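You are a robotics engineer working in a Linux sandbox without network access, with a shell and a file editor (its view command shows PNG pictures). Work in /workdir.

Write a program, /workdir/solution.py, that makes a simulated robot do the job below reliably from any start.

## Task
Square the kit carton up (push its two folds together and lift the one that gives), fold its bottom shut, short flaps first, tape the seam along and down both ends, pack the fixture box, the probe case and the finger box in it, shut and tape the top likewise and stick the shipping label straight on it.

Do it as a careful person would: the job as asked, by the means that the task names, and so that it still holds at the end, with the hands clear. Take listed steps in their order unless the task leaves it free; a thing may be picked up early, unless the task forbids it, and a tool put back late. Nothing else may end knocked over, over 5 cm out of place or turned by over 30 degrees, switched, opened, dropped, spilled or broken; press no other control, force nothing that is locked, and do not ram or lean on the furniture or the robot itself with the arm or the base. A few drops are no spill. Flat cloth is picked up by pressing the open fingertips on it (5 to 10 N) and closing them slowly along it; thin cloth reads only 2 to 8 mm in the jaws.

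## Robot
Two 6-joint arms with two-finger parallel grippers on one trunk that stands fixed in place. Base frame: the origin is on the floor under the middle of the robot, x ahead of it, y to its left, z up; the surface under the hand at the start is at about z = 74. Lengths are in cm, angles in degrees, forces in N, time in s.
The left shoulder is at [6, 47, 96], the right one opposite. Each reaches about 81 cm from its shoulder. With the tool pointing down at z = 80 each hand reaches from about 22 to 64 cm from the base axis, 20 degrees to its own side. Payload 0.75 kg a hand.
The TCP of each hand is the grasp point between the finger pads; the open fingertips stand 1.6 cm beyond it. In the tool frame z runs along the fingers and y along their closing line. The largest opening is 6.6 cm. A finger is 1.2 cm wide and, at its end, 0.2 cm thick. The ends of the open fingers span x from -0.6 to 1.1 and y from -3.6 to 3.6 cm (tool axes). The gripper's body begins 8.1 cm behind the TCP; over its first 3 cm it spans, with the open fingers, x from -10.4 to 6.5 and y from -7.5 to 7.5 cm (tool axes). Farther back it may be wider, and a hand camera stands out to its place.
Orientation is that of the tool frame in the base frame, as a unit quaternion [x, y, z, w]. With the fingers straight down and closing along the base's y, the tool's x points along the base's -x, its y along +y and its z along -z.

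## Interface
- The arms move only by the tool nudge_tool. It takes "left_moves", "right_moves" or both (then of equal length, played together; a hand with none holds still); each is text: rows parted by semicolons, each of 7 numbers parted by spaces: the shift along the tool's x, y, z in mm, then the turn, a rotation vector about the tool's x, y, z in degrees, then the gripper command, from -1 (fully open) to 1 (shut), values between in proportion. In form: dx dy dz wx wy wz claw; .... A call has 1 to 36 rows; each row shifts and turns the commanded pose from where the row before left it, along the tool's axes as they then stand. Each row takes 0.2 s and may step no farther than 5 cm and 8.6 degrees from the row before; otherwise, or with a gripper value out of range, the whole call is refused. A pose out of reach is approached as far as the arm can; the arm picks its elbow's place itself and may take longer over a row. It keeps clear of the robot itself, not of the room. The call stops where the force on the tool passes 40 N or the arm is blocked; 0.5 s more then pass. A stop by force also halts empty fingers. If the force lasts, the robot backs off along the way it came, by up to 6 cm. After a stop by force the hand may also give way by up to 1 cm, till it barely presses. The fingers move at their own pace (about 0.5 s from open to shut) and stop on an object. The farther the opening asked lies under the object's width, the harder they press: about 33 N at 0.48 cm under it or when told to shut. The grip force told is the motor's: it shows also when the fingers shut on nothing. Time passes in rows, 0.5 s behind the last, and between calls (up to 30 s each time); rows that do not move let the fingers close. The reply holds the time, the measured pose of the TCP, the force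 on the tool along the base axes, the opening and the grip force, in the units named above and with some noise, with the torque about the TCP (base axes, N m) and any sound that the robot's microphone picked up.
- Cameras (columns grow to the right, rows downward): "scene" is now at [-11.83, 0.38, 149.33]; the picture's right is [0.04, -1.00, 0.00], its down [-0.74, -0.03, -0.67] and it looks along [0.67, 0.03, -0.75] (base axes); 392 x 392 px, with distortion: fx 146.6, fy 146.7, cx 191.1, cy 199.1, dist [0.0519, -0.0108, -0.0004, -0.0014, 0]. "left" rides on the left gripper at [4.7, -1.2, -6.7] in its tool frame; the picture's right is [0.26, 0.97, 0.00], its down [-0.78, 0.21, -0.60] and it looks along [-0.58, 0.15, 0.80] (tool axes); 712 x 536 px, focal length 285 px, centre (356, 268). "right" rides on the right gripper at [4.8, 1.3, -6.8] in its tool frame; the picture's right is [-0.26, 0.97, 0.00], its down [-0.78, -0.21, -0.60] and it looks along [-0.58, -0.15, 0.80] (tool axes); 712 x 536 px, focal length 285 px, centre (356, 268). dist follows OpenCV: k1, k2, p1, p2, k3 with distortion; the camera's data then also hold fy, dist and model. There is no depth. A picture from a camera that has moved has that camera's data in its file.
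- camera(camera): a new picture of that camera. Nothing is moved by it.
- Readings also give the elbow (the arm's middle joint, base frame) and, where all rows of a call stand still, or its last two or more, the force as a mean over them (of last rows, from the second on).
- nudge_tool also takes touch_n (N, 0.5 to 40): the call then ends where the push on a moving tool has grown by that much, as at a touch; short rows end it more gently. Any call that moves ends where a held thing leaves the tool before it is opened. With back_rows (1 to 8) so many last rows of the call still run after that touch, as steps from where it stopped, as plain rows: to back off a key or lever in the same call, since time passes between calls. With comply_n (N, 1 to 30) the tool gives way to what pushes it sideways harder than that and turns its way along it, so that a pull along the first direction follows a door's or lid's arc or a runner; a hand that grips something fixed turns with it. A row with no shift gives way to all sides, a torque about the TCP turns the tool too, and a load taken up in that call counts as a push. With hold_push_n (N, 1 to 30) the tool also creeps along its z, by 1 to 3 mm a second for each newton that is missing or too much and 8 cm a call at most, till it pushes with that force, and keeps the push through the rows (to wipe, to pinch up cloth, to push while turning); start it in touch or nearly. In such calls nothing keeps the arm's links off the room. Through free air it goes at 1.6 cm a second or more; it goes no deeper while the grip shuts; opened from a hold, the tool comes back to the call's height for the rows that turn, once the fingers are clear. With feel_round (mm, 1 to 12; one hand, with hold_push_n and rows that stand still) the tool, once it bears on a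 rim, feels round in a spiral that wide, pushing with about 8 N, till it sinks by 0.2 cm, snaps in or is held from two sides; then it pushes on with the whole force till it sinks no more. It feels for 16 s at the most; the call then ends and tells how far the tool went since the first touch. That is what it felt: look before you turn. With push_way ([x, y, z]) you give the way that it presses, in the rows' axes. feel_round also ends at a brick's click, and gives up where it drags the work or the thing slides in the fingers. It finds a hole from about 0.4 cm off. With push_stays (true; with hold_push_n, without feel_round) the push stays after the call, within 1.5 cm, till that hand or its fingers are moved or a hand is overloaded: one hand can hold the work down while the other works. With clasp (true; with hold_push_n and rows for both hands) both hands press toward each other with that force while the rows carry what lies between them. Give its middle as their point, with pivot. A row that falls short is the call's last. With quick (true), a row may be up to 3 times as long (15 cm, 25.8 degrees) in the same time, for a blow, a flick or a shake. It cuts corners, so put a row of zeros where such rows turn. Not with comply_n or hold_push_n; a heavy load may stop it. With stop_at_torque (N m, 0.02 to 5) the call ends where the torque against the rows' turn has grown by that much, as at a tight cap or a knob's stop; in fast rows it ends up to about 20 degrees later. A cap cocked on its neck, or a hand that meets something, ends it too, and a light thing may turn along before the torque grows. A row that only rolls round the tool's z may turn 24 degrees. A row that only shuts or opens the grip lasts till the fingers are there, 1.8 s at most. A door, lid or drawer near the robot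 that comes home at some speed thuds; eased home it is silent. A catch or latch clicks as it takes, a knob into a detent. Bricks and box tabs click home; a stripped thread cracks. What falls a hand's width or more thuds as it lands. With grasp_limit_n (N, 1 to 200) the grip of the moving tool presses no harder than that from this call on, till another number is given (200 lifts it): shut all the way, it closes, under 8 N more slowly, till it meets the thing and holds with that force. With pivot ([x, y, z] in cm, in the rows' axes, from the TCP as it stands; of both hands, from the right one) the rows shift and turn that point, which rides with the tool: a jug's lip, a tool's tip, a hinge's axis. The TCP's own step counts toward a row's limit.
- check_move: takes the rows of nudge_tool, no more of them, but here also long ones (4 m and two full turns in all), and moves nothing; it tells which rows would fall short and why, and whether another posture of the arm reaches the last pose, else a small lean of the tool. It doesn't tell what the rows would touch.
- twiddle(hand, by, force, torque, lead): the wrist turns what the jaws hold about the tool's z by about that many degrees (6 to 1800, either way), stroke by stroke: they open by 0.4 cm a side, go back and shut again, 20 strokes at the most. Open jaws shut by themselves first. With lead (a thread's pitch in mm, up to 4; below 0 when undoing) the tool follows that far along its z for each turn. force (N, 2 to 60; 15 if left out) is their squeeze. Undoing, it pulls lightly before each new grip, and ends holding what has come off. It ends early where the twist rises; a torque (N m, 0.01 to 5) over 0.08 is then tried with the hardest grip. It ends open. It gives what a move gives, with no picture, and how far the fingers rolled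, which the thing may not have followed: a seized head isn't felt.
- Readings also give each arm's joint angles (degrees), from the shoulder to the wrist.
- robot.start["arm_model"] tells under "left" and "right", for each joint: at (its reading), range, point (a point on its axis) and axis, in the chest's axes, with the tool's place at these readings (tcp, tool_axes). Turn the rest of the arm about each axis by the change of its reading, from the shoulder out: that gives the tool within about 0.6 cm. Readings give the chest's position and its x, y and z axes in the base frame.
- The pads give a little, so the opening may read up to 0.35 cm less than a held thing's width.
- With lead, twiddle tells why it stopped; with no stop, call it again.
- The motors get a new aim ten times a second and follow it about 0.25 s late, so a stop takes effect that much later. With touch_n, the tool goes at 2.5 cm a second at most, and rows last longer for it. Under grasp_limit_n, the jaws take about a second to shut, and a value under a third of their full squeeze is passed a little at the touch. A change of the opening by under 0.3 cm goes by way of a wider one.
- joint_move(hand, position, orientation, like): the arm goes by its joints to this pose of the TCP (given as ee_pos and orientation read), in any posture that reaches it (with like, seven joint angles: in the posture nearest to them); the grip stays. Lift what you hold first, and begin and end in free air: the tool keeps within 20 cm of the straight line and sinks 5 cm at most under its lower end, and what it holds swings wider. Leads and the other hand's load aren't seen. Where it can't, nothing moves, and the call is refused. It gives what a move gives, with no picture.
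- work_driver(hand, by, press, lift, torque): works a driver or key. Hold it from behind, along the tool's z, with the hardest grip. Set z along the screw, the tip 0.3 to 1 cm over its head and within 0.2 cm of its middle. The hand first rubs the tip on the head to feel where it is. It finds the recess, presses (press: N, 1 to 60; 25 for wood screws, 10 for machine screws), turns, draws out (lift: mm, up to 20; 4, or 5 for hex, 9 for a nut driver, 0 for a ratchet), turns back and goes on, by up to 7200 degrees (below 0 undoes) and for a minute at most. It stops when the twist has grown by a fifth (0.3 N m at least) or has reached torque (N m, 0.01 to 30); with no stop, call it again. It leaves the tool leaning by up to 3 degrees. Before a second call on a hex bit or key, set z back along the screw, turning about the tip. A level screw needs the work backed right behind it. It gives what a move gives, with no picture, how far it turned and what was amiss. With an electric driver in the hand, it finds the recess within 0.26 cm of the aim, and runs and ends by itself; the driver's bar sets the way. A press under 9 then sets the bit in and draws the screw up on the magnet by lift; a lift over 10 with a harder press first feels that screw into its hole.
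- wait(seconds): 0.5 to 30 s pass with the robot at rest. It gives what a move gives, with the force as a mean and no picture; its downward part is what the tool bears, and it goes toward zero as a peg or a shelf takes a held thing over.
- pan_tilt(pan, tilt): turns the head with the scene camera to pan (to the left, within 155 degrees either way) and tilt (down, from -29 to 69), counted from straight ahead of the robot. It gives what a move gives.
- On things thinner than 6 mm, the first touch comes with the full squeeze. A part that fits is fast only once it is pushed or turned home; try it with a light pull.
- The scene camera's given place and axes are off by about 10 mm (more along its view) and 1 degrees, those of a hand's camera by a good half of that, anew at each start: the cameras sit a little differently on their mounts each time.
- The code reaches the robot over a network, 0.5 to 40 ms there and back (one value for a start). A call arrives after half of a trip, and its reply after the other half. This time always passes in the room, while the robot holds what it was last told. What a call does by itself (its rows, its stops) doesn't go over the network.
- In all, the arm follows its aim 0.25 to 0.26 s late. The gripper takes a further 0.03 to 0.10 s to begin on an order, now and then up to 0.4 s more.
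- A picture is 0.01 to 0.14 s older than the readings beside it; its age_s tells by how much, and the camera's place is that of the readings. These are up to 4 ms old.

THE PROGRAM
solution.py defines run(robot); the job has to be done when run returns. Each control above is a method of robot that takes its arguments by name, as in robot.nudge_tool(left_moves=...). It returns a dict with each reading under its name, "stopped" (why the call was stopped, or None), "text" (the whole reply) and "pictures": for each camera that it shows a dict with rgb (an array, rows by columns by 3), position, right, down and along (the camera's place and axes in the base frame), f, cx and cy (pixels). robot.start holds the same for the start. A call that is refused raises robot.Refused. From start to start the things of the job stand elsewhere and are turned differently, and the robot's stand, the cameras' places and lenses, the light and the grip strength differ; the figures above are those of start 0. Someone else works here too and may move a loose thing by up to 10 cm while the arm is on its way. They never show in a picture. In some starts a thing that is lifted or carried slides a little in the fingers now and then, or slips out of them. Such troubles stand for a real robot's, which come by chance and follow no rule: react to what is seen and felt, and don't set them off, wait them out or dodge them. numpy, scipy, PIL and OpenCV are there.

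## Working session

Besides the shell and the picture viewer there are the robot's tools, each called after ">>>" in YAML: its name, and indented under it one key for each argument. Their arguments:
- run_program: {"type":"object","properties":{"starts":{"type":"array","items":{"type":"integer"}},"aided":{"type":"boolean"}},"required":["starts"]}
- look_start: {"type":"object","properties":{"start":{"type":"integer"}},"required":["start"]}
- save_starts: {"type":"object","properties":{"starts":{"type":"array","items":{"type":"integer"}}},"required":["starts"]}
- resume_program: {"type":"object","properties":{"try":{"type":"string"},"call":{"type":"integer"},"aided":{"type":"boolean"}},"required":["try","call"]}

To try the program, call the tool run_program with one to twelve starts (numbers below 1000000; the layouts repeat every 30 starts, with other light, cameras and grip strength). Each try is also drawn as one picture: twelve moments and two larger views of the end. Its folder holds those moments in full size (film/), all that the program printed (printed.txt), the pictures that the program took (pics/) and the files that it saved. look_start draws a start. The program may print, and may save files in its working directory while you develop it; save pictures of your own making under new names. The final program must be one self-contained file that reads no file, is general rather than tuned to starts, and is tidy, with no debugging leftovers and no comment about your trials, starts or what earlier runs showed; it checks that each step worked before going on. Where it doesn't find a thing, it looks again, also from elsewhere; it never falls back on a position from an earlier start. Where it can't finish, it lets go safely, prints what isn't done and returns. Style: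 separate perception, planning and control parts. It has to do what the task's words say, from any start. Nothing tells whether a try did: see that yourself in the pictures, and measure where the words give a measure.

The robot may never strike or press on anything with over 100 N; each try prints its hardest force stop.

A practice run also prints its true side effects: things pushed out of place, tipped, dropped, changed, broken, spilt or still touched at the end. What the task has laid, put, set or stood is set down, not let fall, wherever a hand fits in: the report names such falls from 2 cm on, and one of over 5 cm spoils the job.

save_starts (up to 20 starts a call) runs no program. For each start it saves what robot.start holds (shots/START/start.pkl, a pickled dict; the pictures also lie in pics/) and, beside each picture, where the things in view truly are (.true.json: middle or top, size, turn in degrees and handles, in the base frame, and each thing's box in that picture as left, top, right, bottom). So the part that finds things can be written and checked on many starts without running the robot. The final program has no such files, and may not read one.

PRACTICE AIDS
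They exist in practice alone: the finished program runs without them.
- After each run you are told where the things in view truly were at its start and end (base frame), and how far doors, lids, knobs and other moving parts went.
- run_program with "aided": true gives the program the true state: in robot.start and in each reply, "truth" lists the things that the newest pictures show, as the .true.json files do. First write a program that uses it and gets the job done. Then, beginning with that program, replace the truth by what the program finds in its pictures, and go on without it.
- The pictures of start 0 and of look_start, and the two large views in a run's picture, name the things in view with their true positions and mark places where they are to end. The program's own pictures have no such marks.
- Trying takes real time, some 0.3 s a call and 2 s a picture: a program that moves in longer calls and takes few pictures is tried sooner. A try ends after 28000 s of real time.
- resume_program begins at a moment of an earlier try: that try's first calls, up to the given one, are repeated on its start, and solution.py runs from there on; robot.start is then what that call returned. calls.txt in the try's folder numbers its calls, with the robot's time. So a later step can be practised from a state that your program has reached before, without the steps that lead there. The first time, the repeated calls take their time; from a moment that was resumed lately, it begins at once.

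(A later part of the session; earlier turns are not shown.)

```bash
cd /workdir && ls src runs | head -80 && wc -l src/*.py
```

```text
runs:
002_start1
003_start0
005_start0
005_start1
006_start0
007_start0
008_start0
008_start3
009_start0
010_start0
011_start0
012_start0
013_start0
014_start0
015_start0
016_start0
017_start0
018_start0
019_start0
020_start0
021_start0
022_start0
023_start0
024_start0
025_start0
026_start0
027_start0
028_start0
029_start0
030_start0
031_start0
032_start0

src:
base0.py
base1.py
dev.py
e1.py
e10.py
e11.py
e12.py
e2.py
e3.py
e4.py
e5.py
e6.py
e7.py
e8.py
e9.py
p1_geometry.py
p2_control.py
p3_camera.py
p5_steps.py
vis0.py
  110 src/base0.py
  132 src/base1.py
  113 src/dev.py
   25 src/e1.py
   19 src/e10.py
    9 src/e11.py
   20 src/e12.py
   11 src/e2.py
   22 src/e3.py
   25 src/e4.py
   14 src/e5.py
   18 src/e6.py
   17 src/e7.py
   14 src/e8.py
   19 src/e9.py
   99 src/p1_geometry.py
  240 src/p2_control.py
   47 src/p3_camera.py
   78 src/p5_steps.py
   43 src/vis0.py
 1075 total
```

```bash
cd /workdir && cat src/p1_geometry.py src/p2_control.py
```

```text
import cv2
import numpy as np
from scipy.optimize import least_squares
from scipy.spatial.transform import Rotation

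# ======================================================================================
# Geometry: poses are 4 x 4 matrices, lengths in cm, angles in degrees, forces in N
# ======================================================================================

X, Y, Z = np.eye(3)
HANDS = ("left", "right")


class Failure(Exception):
    """A step of the job could not be done."""


def unit(v):
    v = np.asarray(v, float)
    return v / np.linalg.norm(v)


def cos(angle):
    return np.cos(np.radians(angle))


def sin(angle):
    return np.sin(np.radians(angle))


def wrap(angle, period=360.0):
    return (angle + period / 2) % period - period / 2


def heading_of(v):
    return np.degrees(np.arctan2(v[1], v[0]))


def rot(axis, angle):
    return cv2.Rodrigues(unit(axis) * np.radians(angle))[0]


def turn_of(R):
    """Rotation vector of a rotation matrix, in degrees."""
    return Rotation.from_matrix(R).as_rotvec(degrees=True)


def frame(p=(0, 0, 0), R=np.eye(3)):
    T = np.eye(4)
    T[:3, :3], T[:3, 3] = R, p
    return T


def twist(v):
    """Pose from a shift and a rotation vector."""
    return frame(v[:3], cv2.Rodrigues(np.radians(np.asarray(v[3:6], float)))[0])


def inv(T):
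    return frame(-T[:3, :3].T @ T[:3, 3], T[:3, :3].T)


def apply(T, points):
    return np.asarray(points, float) @ T[:3, :3].T + T[:3, 3]


def shifted(T, by):
    return frame(by) @ T


def about(point, axis, angle):
    """The motion that turns things about a line."""
    R, point = rot(axis, angle), np.asarray(point, float)
    return frame(point - R @ point, R)


def between(A, B, s):
    turn = twist(np.r_[0, 0, 0, s * turn_of(A[:3, :3].T @ B[:3, :3])])
    return frame(A[:3, 3] + s * (B[:3, 3] - A[:3, 3]), A[:3, :3] @ turn[:3, :3])


def distance(A, B):
    """Shift and turn that part two poses."""
    return np.linalg.norm(A[:3, 3] - B[:3, 3]), np.linalg.norm(turn_of(A[:3, :3].T @ B[:3, :3]))


def pointing(heading, dip, roll=0.0):
    """Tool axes: the fingers head that way and dip below the level; at roll 0 they close level."""
    return rot(Z, heading) @ rot(Y, dip - 90) @ np.diag([-1.0, 1.0, -1.0]) @ rot(Z, roll)


FINGERTIP = np.array([0.0, 0.0, 1.6])


def tip_at(point, R, part=FINGERTIP):
    """The tool pose with axes R that puts a part of the hand at the point."""
    return frame(np.asarray(point, float) - R @ np.asarray(part, float), R)


# ======================================================================================
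# Control: the arms' model and the motion commands
# ======================================================================================

JOINTS = [0, 1, 3, 4, 5, 6]
STIFFNESS = np.array([86, 200, 160, 49, 49, 45])  # N m per radian
FRICTION = np.array([0.35, 0.6, 0.6, 0.23, 0.22, 0.4])  # degrees that a moving joint trails
SAG = np.array([0, 0.16, 0.15, 0.8, 0.5, 0])  # degrees per N m of the arm's own weight
OPEN_WIDTH = 6.6


class Arm:
    """Kinematics, calibration and servo state of one arm. Its poses are true poses."""

    def __init__(self, name, start):
        model = start["arm_model"][name]
        chest = frame(start["chest position"], np.array(start["chest axes"]).T)
        self.name = name
        self.side = 1 if name == "left" else -1
        self.rest = np.array(model["at"])[JOINTS]
        self.limits = np.array(model["range"])[JOINTS]
        self.points = apply(chest, np.array(model["point"])[JOINTS])
        self.axes = np.array([chest[:3, :3] @ unit(model["axis"][j]) for j in JOINTS])
        self.tool = chest @ frame(model["tcp"], Rotation.from_matrix(np.array(model["tool_axes"]).T).as_matrix())
        upright, joints, _ = self.chain(np.zeros(6))
        self.shoulder, self.upper_arm = joints[1], joints[2] - joints[1]
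        self.forearm, self.hand_length = joints[4, 2] - joints[2, 2], upright[2, 3] - joints[4, 2]
        self.offset = np.zeros(6)  # true joint angles less their readings
        self.mount = np.eye(4)  # true place of the hand's camera, in the axes of its given place
        self.read(start)
        self.sent = self.reading  # the robot's commanded pose
        self.goal = self.pose
        self.goal_angles = self.angles
        self.push = np.zeros(3)  # force that the hand is to exert
        self.load = np.zeros(4)  # weight of what is held, and where it acts in the tool frame
        self.slack = np.zeros(6)  # way that each joint last moved
        self.trim = np.zeros(6)
        self.claw = -1.0

    def read(self, reply):
        def get(key):
            return np.array(reply[f"{self.name}_{key}"])
        self.reading = frame(get("ee_pos"), Rotation.from_quat(get("orientation")).as_matrix())
        self.motors = get("joint angles")[JOINTS]
        self.force, self.width = get("force"), float(get("gripper_width"))

    @property
    def angles(self):
        return self.motors + self.offset

    @property
    def pose(self):
        return self.correction(self.motors, self.offset) @ self.reading

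    def correction(self, motors, offset):
        return self.forward(motors + offset) @ inv(self.forward(motors))

    def chain(self, q):
        """Tool pose, and a point and the direction of each joint's axis."""
        T, points, axes = np.eye(4), np.empty((6, 3)), np.empty((6, 3))
        for j in range(6):
            points[j], axes[j] = apply(T, self.points[j]), T[:3, :3] @ self.axes[j]
            T = T @ about(self.points[j], self.axes[j], q[j] - self.rest[j])
        return T @ self.tool, points, axes

    def forward(self, q):
        return self.chain(q)[0]

    def postures(self, goal):
        """The two sets of joint angles, with the wrist bent either way, that bring the tool nearest to a pose."""
        wrist = goal[:3, 3] - self.hand_length * goal[:3, 2] - self.shoulder
        swing, span = heading_of(wrist), np.linalg.norm(wrist)
        upper, fore = np.linalg.norm(self.upper_arm), self.forearm
        elbow = np.degrees(np.arccos(np.clip((span ** 2 - upper ** 2 - fore ** 2) / (2 * upper * fore), -1, 1)))
        lean = np.degrees(np.arccos(wrist[2] / span)) - heading_of([upper + fore * cos(elbow), fore * sin(elbow)])
        crook = heading_of(self.upper_arm[[2, 0]])
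        R = (rot(Z, swing) @ rot(Y, lean + elbow)).T @ goal[:3, :3]
        roll, bend = heading_of(R[:, 2]), np.degrees(np.arccos(np.clip(R[2, 2], -1, 1)))
        spin = heading_of((rot(Y, -bend) @ rot(Z, -roll) @ R)[:, 0])
        way = -self.side
        return [wrap(np.array([way * swing, lean - crook, elbow + crook, way * roll + flip, bend * sign, way * spin + flip]))
                for flip, sign in ((0, 1), (180, -1))]

    def inverse(self, goal, q):
        """The joint angles for a pose that lie nearest to q."""
        return min((q + wrap(other - q) for other in self.postures(goal)), key=lambda other: abs(other - q).sum())

    def margin(self, q):
        """Degrees to the nearest joint limit, stretched elbow or straight wrist."""
        return min(*(q - self.limits[:, 0]), *(self.limits[:, 1] - q), q[2] - 15, abs(q[4]))

    def lead(self, q, push):
        """How far the motors' aim must lie off q to bear weight and friction and exert the push."""
        T, points, axes = self.chain(q)

        def torques(point, force, last=5):
            return (np.cross(point - points, force) * axes).sum(1) / 100 * (np.arange(6) <= last)
        weight = (torques((points[1] + points[2]) / 2, 7.8 * Z, 1) + torques((points[2] + points[4]) / 2, 6.9 * Z, 2)
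                  + torques(apply(T, [-0.5, 0, -12]), 7.8 * Z))
        outer = torques(apply(T, FINGERTIP), push) + torques(apply(T, self.load[1:]), self.load[0] * Z)
        return SAG * weight + np.degrees(outer / STIFFNESS) + FRICTION * self.slack + self.trim

    def row(self, goal, push):
        """Advances the goal and gives the row that commands it."""
        q = self.inverse(goal, self.goal_angles)
        self.slack = np.clip(self.slack + (q - self.goal_angles) / 0.15, -1, 1)
        self.goal, self.goal_angles, self.push = goal, q, push
        aim = self.forward(q - self.offset + self.lead(q, push))
        shift, turn = distance(self.sent, aim)
        step = inv(self.sent) @ between(self.sent, aim, min(1, 4.9 / (shift + 1e-9), 8.5 / (turn + 1e-9)))
        numbers = np.r_[10 * step[:3, 3], turn_of(step[:3, :3])].round(3)
        self.sent = self.sent @ twist(np.r_[numbers[:3] / 10, numbers[3:]])
        return " ".join(f"{v:.3f}" for v in [*numbers, self.claw])

    def posture_for(self, path):
        """The joint angles at the start of a path from which it is followed most safely."""
        def merit(q):
            least = self.margin(q)
            start = q
            for A, B in zip(path, path[1:]):
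                count = int(max(np.divide(distance(A, B), (3, 6)))) + 1
                for k in range(count):
                    q = self.inverse(between(A, B, (k + 1) / count), q)
                    least = min(least, self.margin(q))
            return min(least, 15) - 5 * (start[4] * self.goal_angles[4] < 0)
        return max(self.postures(path[0]), key=merit)

    def swing_to(self, end):
        """A path that runs straight in the joints' angles."""
        start = self.goal_angles
        count = int(abs(end - start).max() / 2) + 1
        path = [self.forward(start + (end - start) * k / count) for k in range(count + 1)]
        kept = path[:1]
        for pose, after in zip(path[1:], path[2:]):
            if max(np.divide(distance(kept[-1], after), (3, 6))) > 1:
                kept.append(pose)
        return kept[1:] + path[-1:]

    def restart(self):
        """Takes up the place where a stopped call left the hand."""
        self.sent, self.goal, self.goal_angles = self.reading, self.pose, self.angles
        self.push, self.slack, self.trim = np.zeros(3), np.zeros(6), np.zeros(6)


class Motion:
    """Moves the hands along paths of poses and keeps the readings up to date."""

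    def __init__(self, robot):
        self.robot = robot
        self.arms = {name: Arm(name, robot.start) for name in HANDS}
        self.left, self.right = self.arms["left"], self.arms["right"]
        self.reply = robot.start

    def call(self, control, **arguments):
        self.reply = getattr(self.robot, control)(**arguments)
        for arm in self.arms.values():
            arm.read(self.reply)
        return self.reply

    def jump(self, arm, q):
        """Moves an arm by its joints, which also makes the robot's commanded pose known. Needs free air."""
        arm.restart()
        motors = q - arm.offset + arm.lead(q, np.zeros(3))
        arm.sent, arm.goal, arm.goal_angles = arm.forward(motors), arm.forward(q), q
        self.call("joint_move", hand=arm.name, position=arm.sent[:3, 3].tolist(), like=np.insert(motors, 2, 0).tolist(),
                  orientation=Rotation.from_matrix(arm.sent[:3, :3]).as_quat().tolist())

    def travel(self, height, **paths):
        """Brings hands, up and over at that height, to the first poses of the paths that they are to follow next."""
        def raised(pose):
            return shifted(pose, max(0, height - pose[2, 3]) * Z)
        ends = {}
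        for name, path in paths.items():
            path = [w[0] if isinstance(w, tuple) else w for w in (path if isinstance(path, list) else [path])]
            ends[name] = path[0], self.arms[name].posture_for([raised(path[0])] + path)
        self.move(**{name: raised(self.arms[name].goal) for name in paths})
        for name, (_, q) in ends.items():
            if q[4] * self.arms[name].goal_angles[4] < 0:
                self.jump(self.arms[name], q)
        self.move(**{name: self.arms[name].swing_to(q) for name, (_, q) in ends.items()})
        self.move(**{name: first for name, (first, _) in ends.items()}, step=2)
        self.settle(*(self.arms[name] for name in paths))

    def move(self, left=None, right=None, step=3.0, turn=6.0, rest=0, **options):
        """Plays the hands' paths together; gives False if the robot stopped on the way.

        A path is a waypoint or a list of them; a waypoint is a pose, or a pose and the force to exert there.
        """
        paths = {}
        for arm, path in ((self.left, left), (self.right, right)):
            if path is not None:
                path = path if isinstance(path, list) else [path]
                paths[arm] = [(arm.goal, arm.push)] + [w if isinstance(w, tuple) else (w, np.zeros(3)) for w in path]
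        ticks = []
        for i in range(1, max(map(len, paths.values()))):
            legs = {arm: (path[min(i, len(path)) - 1], path[min(i, len(path) - 1)]) for arm, path in paths.items()}
            count = max(max(*np.divide(distance(A, B), (step, turn)), np.linalg.norm(np.subtract(f, g)) / 5)
                        for (A, f), (B, g) in legs.values())
            for s in np.linspace(0, 1, max(1, int(np.ceil(count - 1e-6))) + 1)[1:]:
                ticks.append({arm: (between(A, B, s), (1 - s) * np.asarray(f) + s * np.asarray(g))
                              for arm, ((A, f), (B, g)) in legs.items()})
        ticks += ticks[-1:] * rest
        for first in range(0, len(ticks), 36):
            rows = {f"{arm.name}_moves": "; ".join(arm.row(*tick[arm]) for tick in ticks[first:first + 36])
                    for arm in paths}
            reply = self.call("nudge_tool", **rows, **options)
            if reply["stopped"] or "out of reach" in reply["text"]:
                for arm in paths:
                    arm.restart()
                return False
        return True

    def go(self, arm, path, **options):
        return self.move(**{arm.name: path}, **options)

    def set_opening(self, arm, width):
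        """The opening that the fingers take with the hand's next move."""
        arm.claw = float(np.clip(1 - 2 * width / OPEN_WIDTH, -1, 1))

    def grip(self, arm, width, **options):
        self.set_opening(arm, width)
        self.go(arm, (arm.goal, arm.push), rest=3, **options)

    def settle(self, *arms, within=0.2):
        """Trims out what the servo model misses, so that free hands stand at their goals."""
        for _ in range(4):
            off = [arm for arm in arms if max(np.divide(distance(arm.pose, arm.goal), (1, 5))) > within]
            if not off:
                return
            for arm in off:
                error = arm.goal_angles - arm.inverse(arm.pose, arm.goal_angles)
                way = np.sign(error) * (abs(error) > 0.1)
                arm.trim += np.where(way * arm.slack < 0, 0.5, 1.0) * np.clip(error, -3, 3) * abs(way)
                arm.slack = np.where(way != 0, way, arm.slack)
            self.move(**{arm.name: arm.goal for arm in off}, rest=1)

    def picture(self, camera):
        return self.robot.camera(camera=camera)["pictures"][camera]
```

```bash
cd /workdir && cat src/p3_camera.py src/p5_steps.py src/dev.py src/e12.py; cat mk.sh res.sh see.sh
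```

```text
# ======================================================================================
# Perception: cameras and outlines
# ======================================================================================


class View:
    """A picture together with the camera that took it."""

    def __init__(self, picture, arm=None):
        self.rgb = np.asarray(picture["rgb"])
        self.K = np.array([[picture["f"], 0, picture["cx"]], [0, picture.get("fy", picture["f"]), picture["cy"]],
                           [0, 0, 1]])
        self.lens = np.array(picture.get("dist", np.zeros(5)), float)
        axes = np.array([picture["right"], picture["down"], picture["along"]]).T
        self.given = frame(picture["position"], Rotation.from_matrix(axes).as_matrix())
        self.arm, self.motors = arm, None if arm is None else arm.motors
        self.pose = self.given if arm is None else self.pose_with(arm.offset, arm.mount)

    def pose_with(self, offset, mount):
        return self.arm.correction(self.motors, offset) @ self.given @ mount

    def rays(self, pixels):
        """Unit directions, in the camera's axes."""
        flat = cv2.undistortPoints(np.asarray(pixels, float).reshape(-1, 1, 2), self.K, self.lens)[:, 0]
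        rays = np.c_[flat, np.ones(len(flat))]
        return rays / np.linalg.norm(rays, axis=1, keepdims=True)

    def project(self, points):
        """Pixels of points; those behind or far beside the camera land outside the picture."""
        local = apply(inv(self.pose), np.reshape(points, (-1, 3)))
        ahead = local[:, 2] > 0.4 * np.linalg.norm(local[:, :2], axis=1)
        local[~ahead] = Z
        pixels = cv2.projectPoints(local, np.zeros(3), np.zeros(3), self.K, self.lens)[0][:, 0]
        return np.where(ahead[:, None], pixels, -1000.0)

    def on_level(self, pixels, height):
        """Where the pixels' rays meet a level plane."""
        ways = self.rays(pixels) @ self.pose[:3, :3].T
        return self.pose[:3, 3] + ways * ((height - self.pose[2, 3]) / np.minimum(ways[:, 2], -1e-3))[:, None]

    def unrolled(self, plane, half_x, half_y, per_cm):
        """The picture as it lies on the xy plane of a pose; columns run along x and rows along y."""
        xs, ys = np.meshgrid(*[np.arange(-round(h * per_cm), round(h * per_cm) + 1) / per_cm for h in (half_x, half_y)])
        pixels = self.project(apply(plane, np.stack([xs, ys, 0 * xs], -1))).reshape(*xs.shape, 2)
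        return cv2.remap(self.rgb, pixels.astype(np.float32), None, cv2.INTER_LINEAR)


# ======================================================================================
# Planning: the steps of the job. A carton's place is a frame on the table under its middle, y along the seam.
# ======================================================================================

TABLE = 74.0
HALF_LENGTH, HALF_WIDTH, CARD, FLAP = 12.0, 8.5, 0.35, 8.5
LONG_HINGE, SHORT_HINGE = 5.07, 4.7  # from the walls' middle
MIDDLE = frame([45, -6, TABLE])
TAPING_PLACE = frame([43, -7, TABLE], rot(Z, 30))
HEEL, TOE = np.array([0.6, 0, 1.6]), np.array([-0.6, 0, 1.6])  # the fingertips' edges on and off the camera's side


def square_up(m, flat):
    """Squeezes the folds of the flat carton together, so that the right one rises, and carries it to the middle."""
    def hands(angle, force, place, dip=74, lift=0):
        low = np.array([0, HALF_LENGTH, CARD])
        high = low + rot(X, -lift) @ [0, -2 * HALF_LENGTH - 2 * HALF_WIDTH * cos(angle), 2 * HALF_WIDTH * sin(angle)]
        squeeze = force * place[:3, :3] @ unit(high - low)
        fold = low + [0, 1.2 * sin(dip) + angle / 90 * CARD, np.interp(angle, [20, 40], [-CARD, -0.1])]
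        left = place @ tip_at(fold, pointing(-90, dip), HEEL)
        right = place @ tip_at(high + 0.3 * Z, pointing(90, np.interp(angle, [20, 90], [78, 92])), [-0.75, 0, 1.1])
        return (left, squeeze * [1, 1, 0] - np.interp(angle, [0, 20, 40], [4, 3, 0]) * Z), (right, -squeeze)
    along = flat[:3, 1]
    (left, _), (right, _) = hands(2, 0, flat)
    for arm in m.arms.values():
        m.set_opening(arm, OPEN_WIDTH)
    m.travel(TABLE + 20, left=shifted(left, 0.8 * along + 2 * Z), right=shifted(right, 2 * Z - along))
    m.move((shifted(left, 0.6 * along), -3 * Z), shifted(right, -0.6 * along), step=0.5)
    m.move(*hands(2, 10, flat), step=0.3)
    for angle, force in ((2, 22), (6, 22), (12, 20), (20, 16), (30, 12), (45, 7)):
        m.move(*hands(angle, force, flat), step=0.3 if angle < 25 else 0.8, turn=3)
    stages = [hands(45, 4, flat, 74, 2), hands(50, 4, MIDDLE, 40, 2)] + [hands(a, 3, MIDDLE, 38, 1) for a in (65, 80, 90)]
    m.move(*map(list, zip(*stages)), step=0.8, turn=3)


def lock_square(m):
    """Holds the squared carton down and starts a short flap, whose edges then keep the walls from springing back."""
    left, right = m.left, m.right
    roof = 2 * (HALF_WIDTH + CARD)
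    corner = MIDDLE @ tip_at([0, -HALF_LENGTH + 0.4, roof], pointing(90, 112), [-0.75, 0, 1.1])
    m.go(right, [(about(apply(right.goal, [-0.75, 0, 1.1]), X, -20) @ right.goal, right.push)], step=0.5, turn=3)
    m.go(right, (right.goal, Y - 10 * Z), rest=1)
    press = MIDDLE @ tip_at([0, 7.5, roof - 0.2], pointing(-90, 50), HEEL)
    m.go(left, [shifted(left.goal, [0, 2, 3]), shifted(left.goal, [0, 4, 20]), shifted(press, 2 * Z)], step=2)
    m.go(left, (press, -14 * Z), step=0.5, rest=1)
    m.go(right, shifted(right.goal, [0, -2, 4]), step=1)

    def finger(angle, gap=0.0):
        turn = rot(Z, -angle)
        point = [-SHORT_HINGE, -HALF_LENGTH, HALF_WIDTH] + turn @ [-5.5, -0.6 - gap, 0]
        return MIDDLE @ tip_at(point, pointing(70, 25)), turn @ (3 * Y * (gap == 0))
    fold = [finger(0, 2)] + [finger(angle) for angle in range(0, 81, 10)]
    m.set_opening(right, 0)
    m.travel(TABLE + 22, right=[finger(0, 4)] + fold)
    m.go(right, fold, step=0.8)
    m.go(right, [finger(40, 1), finger(10, 5)], step=1.5)
    m.go(left, shifted(left.goal, 3 * Z), step=1)


def quarter_turn(m, place, below, beyond, target):
    """Clasps the carton by its ends and tips it away from the robot. It reaches so far below and beyond its middle."""
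    def hands(share, gap=0.0, lift=0.0):
        angle = 90 * share
        middle = shifted(between(place, target, share), (below * cos(angle) + beyond * sin(angle) + lift) * Z)
        body = middle @ frame(R=rot(Y, angle))
        return [(body @ tip_at([-1.2, side * (HALF_LENGTH + CARD + gap), 1.2], rot(Y, -45) @ pointing(-90 * side, 33), TOE),
                 -side * middle[:3, 1] * (8 if gap == 0 else 0)) for side in (1, -1)]
    stages = [hands(0, 3), hands(0, 0.5), hands(0), hands(0)] + [hands(k / 10, lift=1.5) for k in range(11)]
    stages += [hands(1, lift=0.1), hands(1, 0.3), hands(1, 3)]
    left, right = map(list, zip(*stages))
    for arm in m.arms.values():
        m.set_opening(arm, OPEN_WIDTH)
    m.travel(TABLE + below + 12, left=left, right=right)
    m.move(left[1:4], right[1:4], step=0.6)
    m.move(left[4:-3], right[4:-3], step=1.5, turn=4)
    m.move(left[-3:], right[-3:], step=0.5)


import pickle,base64,sys
np.set_printoptions(precision=2, suppress=True, linewidth=200)
LOG=open('log.txt','w')
def log(*a): print(*a,file=LOG,flush=True)
class Spy:
    """wraps the robot: counts calls, keeps truth"""
    def __init__(s,robot,n=0): s.robot=robot;s.start=robot.start;s.n=n;s.truth=robot.start.get('truth',[]);s.Refused=robot.Refused;s.pics=[];s.servo=[];s.m=None;s.verbose=True
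    def __getattr__(s,name):
        def f(**a):
            r=getattr(s.robot,name)(**a);s.n+=1;s.truth=r.get('truth',s.truth)
            if name=='camera':
                s.pics.append(dict(n=s.n,cam=a['camera'],pic=r['pictures'][a['camera']],truth=s.truth,pose={h:x.pose for h,x in s.m.arms.items()},reading={h:x.reading for h,x in s.m.arms.items()},motors={h:x.motors for h,x in s.m.arms.items()}))
            if name=='nudge_tool' and not r['stopped']: s.servo+=[(h,x.sent,r[h+'_ee_pos'],r[h+'_orientation'],r[h+'_joint angles'],r[h+'_force'],r[h+'_torque'],x.push,x.load.copy()) for h,x in s.m.arms.items() if h+'_moves' in a]
            for l in r['text'].split('\n'):
                k=l.split(':')[0]
                if not (k.startswith(('left_','right_','chest','head','truth','taken','stops so')) or k=='t' or 'joints allow' in k): log('   #%d !'%s.n,l[:200])
            return r
        return f
    def T(s,name):
        for t in s.truth:
            if t['name']==name: return t
    def angles(s):
        o=[]
        for t in sorted(s.truth,key=lambda t:t['name']):
            if 'now' in t and (abs(t['now'])>.5) and t['name'][11:] not in ('back wall','right wall'): o.append('%s=%.1f'%(''.join(w[0] for w in t['name'].split()[2:] if w!='flap'),t['now']))
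        for n in ('kit carton','red tape gun'):
            c=s.T(n)
            if c and (n!='red tape gun' or s.verbose=='gun'): o.append('%s%s y%.0f t%.0f'%(n[4],c['centre'],c['yaw'],c['tilt']))
        return ' '.join(o)
def show(m,tag='',hands=HANDS):
    o='#%d %s'%(m.robot.n,tag)
    for h in hands:
        a=m.arms[h];P=a.pose
        o+=' %s p%s e%s %.0fd F%s w%.1f'%(h[0],P[:3,3].round(1),(P[:3,3]-a.goal[:3,3]).round(1),distance(P,a.goal)[1],a.force.round().astype(int),a.width)
    log(' '.join(o.split()),'|',m.robot.angles())
def pics(m,*cams):
    for c in cams: m.picture(c)
def checkpoint(m,name,**extra):
    pickle.dump(dict(n=m.robot.n,arms={h:a.__dict__ for h,a in m.arms.items()},extra=extra),open('ck_%s.pkl'%name,'wb'));log('CHECKPOINT',name,m.robot.n)
def begin(robot):
    spy=Spy(robot);ARM_START=dict(robot.start,arm_model=ARM_MODEL)
    if STATE:
        st=pickle.loads(base64.b64decode(STATE));spy.n=st['n'];m=Motion.__new__(Motion);m.robot=spy;m.arms={};m.reply=robot.start
        for h in HANDS: m.arms[h]=Arm(h,ARM_START);m.arms[h].__dict__.update(st['arms'][h]);m.arms[h].read(robot.start)
        m.left,m.right=m.arms['left'],m.arms['right'];m.extra=st['extra']
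    else:
        m=Motion(spy)
        for h,a in m.arms.items(): a.offset=np.array(DQ0[h]);a.mount=twist(CAM0[h]);m.jump(a,a.angles)
    spy.m=m
    return m
def finish(m): pickle.dump(m.robot.servo,open('servo.pkl','wb'));pickle.dump(m.robot.pics,open('pics.pkl','wb'))
DQ0=dict(right=[-1.67,0.03,-0.07,3.68,1.2,0.72],left=[0,0.89,-1.31,-0.74,2.22,-0.14])
CAM0=dict(right=[0.08,0.02,-0.12,0.2,0.53,0.62],left=[-0.39,0.36,-1.55,-0.11,0.26,0.12])
def look(m,arm,target,heading,dip,dist,ray=(0,-.35,1),roll=0):
    TC=frame([4.75,-1.25*arm.side,-6.75],Rotation.from_matrix(np.array([[.26*arm.side,.97,0],[-.78,.21*arm.side,-.6],[-.58,.15*arm.side,.8]]).T).as_matrix())
    R=pointing(heading,dip,roll);d=R@TC[:3,:3]@unit(ray)
    return frame(np.asarray(target)-d*dist-R@TC[:3,3],R)
def qs(m): log('     q',m.left.angles.round(),m.right.angles.round())
ARM_MODEL={'left': {'at': [35.4, 6.08, 0.0, 98.85, 0.0, 76.32, 35.24], 'range': [[-175.0, 175.0], [-104.0, 70.0], [0.0, 0.0], [2.0, 178.0], [-175.0, 175.0], [-105.0, 126.0], [-175.0, 175.0]], 'point': [[6.0, 47.0, -4.8], [6.0, 47.0, 0.0], [6.0, 47.0, 0.0], [13.42, 41.73, 29.2], [29.17, 30.53, 24.05], [37.05, 24.94, 21.47], [36.86, 25.07, 11.0]], 'axis': [[0.0, 0.0, -1.0], [0.5793, 0.8151, 0.0], [0.0, 0.0, 0.0], [0.5793, 0.8151, 0.0], [-0.7876, 0.5597, 0.2577], [0.5793, 0.8151, -0.0001], [0.0178, -0.0126, 0.9998]], 'slides': [False, False, False, False, False, False, False], 'tcp': [36.7, 25.19, 1.5], 'tool_axes': [[-0.9999, 0.0019, 0.0171], [0.0021, 0.9999, 0.0125], [-0.017, 0.0126, -0.9998]]}, 'right': {'at': [53.34, 23.82, 0.0, 73.41, 0.01, 84.13, 53.1], 'range': [[-175.0, 175.0], [-104.0, 70.0], [0.0, 0.0], [2.0, 178.0], [-175.0, 175.0], [-105.0, 126.0], [-175.0, 175.0]], 'point': [[6.0, -47.0, -4.81], [6.0, -47.0, 0.0], [6.0, -47.0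, 0.0], [16.49, -32.91, 25.04], [28.33, -16.99, 22.52], [34.25, -9.03, 21.26], [34.1, -9.23, 10.79]], 'axis': [[0.0, 0.0, 1.0], [-0.8022, 0.597, 0.0], [0.0, 0.0, 0.0], [-0.8022, 0.597, 0.0], [0.5923, 0.7959, -0.1259], [-0.8022, 0.597, 0.0002], [-0.0144, -0.019, -0.9997]], 'slides': [False, False, False, False, False, False, False], 'tcp': [33.97, -9.41, 1.29], 'tool_axes': [[-0.9999, -0.0034, 0.0137], [-0.0036, 0.9998, -0.019], [-0.0136, -0.019, -0.9997]]}}

def hand_points(width=6.6):
    P=[]
    for s in (-1,1):
        for z,x0,x1,t in ((1.6,-.6,.6,.2),(-1,-1.5,1.4,.9),(-3.5,-2.4,2.1,1.6),(-6,-3.3,2.8,2.3),(-8,-3,3,2.3)):
            P+=[[x,s*(width/2+y),z] for x in (x0,x1) for y in (0,t)]
    box=lambda xs,ys,zs:[[x,y,z] for x in xs for y in ys for z in zs]
    P+=box((-3,3),(-7.5,-3.7,0,3.7,7.5),(-11,-8))+box((-10.4,-6),(-2.2,2.2),(-13.5,-9))+box((4,6.5),(-1.5,1.5),(-9.5,-7))+box((-3,3),(-3,3),(-14,-17,-20,-23))
    return np.array(P,float)
def arm_points(a,q,width=6.6):
    T,p,_=a.chain(q);L=np.array([p[i]+(p[j]-p[i])*s for i,j in ((1,2),(2,4)) for s in np.linspace(0,1,11)])
    return np.r_[apply(T,hand_points(width)),L],np.r_[np.zeros(len(hand_points())),np.full(len(L),3.5)]
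def audit(m,trace):
    """trace: list of (qL,wL,qR,wR) per row"""
    o=[];tr=trace
    for k,a in enumerate((m.left,m.right)):
        Q=np.array([t[2*k] for t in tr])
        if abs(Q-Q[0]).max()<1e-6: continue
        mg=[a.margin(q) for q in Q];i=int(np.argmin(mg));st=abs(np.diff(Q,axis=0)).max()
        if mg[i]<12 or st>16: o.append('%s margin %.0f at %s step %.0f'%(a.name,mg[i],Q[i].round(),st))
        z=min((arm_points(a,t[2*k],t[2*k+1])[0][20*2:,2]).min() for t in tr)
        if z<75: o.append('%s body z %.1f'%(a.name,z))
    dm=99
    for t in tr:
        (P,r),(Q,s)=arm_points(m.left,t[0],t[1]),arm_points(m.right,t[2],t[3]);dm=min(dm,(np.linalg.norm(P[:,None]-Q,axis=2)-r[:,None]-s).min())
    if dm<4: o.append('arms %.1f apart'%dm)
    if o: log('   AUDIT #%d'%(m.robot.n+1),'; '.join(o))
_row=Arm.row
def _rowspy(a,goal,push):
    if not hasattr(a,'tr') or not a.tr: a.tr=[a.goal_angles]
    r=_row(a,goal,push);a.tr.append(a.goal_angles);return r
Arm.row=_rowspy
_call=Motion.call
def _callspy(m,control,**k):
    if control=='nudge_tool':
        T=[getattr(a,'tr',None) or [a.goal_angles] for a in (m.left,m.right)];w=[(1-a.claw)*3.3 for a in (m.left,m.right)]
        audit(m,[(T[0][min(i,len(T[0])-1)],w[0],T[1][min(i,len(T[1])-1)],w[1]) for i in range(max(map(len,T)))])
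        m.left.tr=m.right.tr=None
    return _call(m,control,**k)
Motion.call=_callspy
def gun_axes(tau,t=Y):
    x=-cos(tau)*t-sin(tau)*Z;y=-sin(tau)*t+cos(tau)*Z
    return np.array([x,y,np.cross(x,y)]).T
ROLLER=np.array([13.9,-5.1,0])

def true_place(m):
    """frame on the table under the carton's middle, y along the seam"""
    T=lambda n:m.robot.T('kit carton'+n)
    m.picture('scene')
    f,b,l,r=T(''),T(' back wall'),T(' left wall'),T(' right wall')
    c=(np.array(f['centre'])+b['centre'])/2 if f and b else (np.array(l['centre'])+r['centre'])/2
    ax=[np.array(t['axis']) for t in m.robot.truth if t['name'].startswith(('kit carton front','kit carton back')) and 'flap' in t['name']][0]
    ax=ax*np.sign(ax[1])
    return frame([c[0],c[1],74],rot(Z,heading_of(ax)-90))
def run(robot):
    m=begin(robot);L,R=m.left,m.right
    P=true_place(m);H=FLAP+LONG_HINGE+SHORT_HINGE
    def finger(side,a,gap=0,w=6.6,r=5):
        lean=np.interp(a,[125,160],[25,10])
        turn=rot(X,side*a)
        point=[0,side*12,H]+turn@[0,side*(CARD+gap),r]
        Rr=rot(X,-side*lean)@pointing(0,90)
        f=np.interp(a,[0,90,165],[1,4,6])*(gap==0)
        return P@tip_at(point,Rr,[0,-side*w/2,1.6]),P[:3,:3]@turn@[0,-side*f,0]
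    ang=range(0,171,10)
    l=[finger(1,0,2)]+[finger(1,a) for a in ang];r=[finger(-1,0,2)]+[finger(-1,a) for a in ang]
    m.move(shifted(L.goal,[0,3,0]),shifted(R.goal,[0,-3,0]))
    m.travel(106,left=l,right=r);qs(m);checkpoint(m,'h')
    for a,b in ((1,5),(5,8),(8,11),(11,13),(13,15),(15,17),(17,19)):
        m.move(l[a:b],r[a:b],step=.7,turn=3);show(m,'a%d'%(10*(b-2)))
    pics(m,'scene')
    m.move([finger(1,a,.3) for a in range(160,50,-10)],[finger(-1,a,.3) for a in range(160,50,-10)],step=1);show(m,'rel')
    m.move(shifted(L.goal,[0,4,8]),shifted(R.goal,[0,-4,8]));show(m,'up');pics(m,'scene','left','right');checkpoint(m,'i')
    finish(m)
#!/bin/bash
# mk.sh exp.py [checkpoint.pkl]
cd /workdir
if [ -n "$2" ]; then ST="STATE='$(base64 -w0 $2)'"; else ST="STATE=None"; fi
(cat src/p[0-9]*.py src/dev.py; echo "$ST"; cat $1) > solution.py
python3 -m py_compile solution.py
#!/bin/bash
# see log only
cd /workdir; R=$(./last.sh); echo $R; cat $R/log.txt | cut -c1-${1:-200} | uniq; tail -n 5 $R/printed.txt
#!/bin/bash
# see.sh cols scale [grep pattern]
cd /workdir; R=$(./last.sh); echo $R; cat $R/log.txt | cut -c1-230 | grep -v "pic (" | uniq; tail -n 5 $R/printed.txt; python3 tile.py v/a.png ${1:-4} ${2:-0.7} $(ls $R/pics/*.png | grep -v /000 | grep "${3:-png}")
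```

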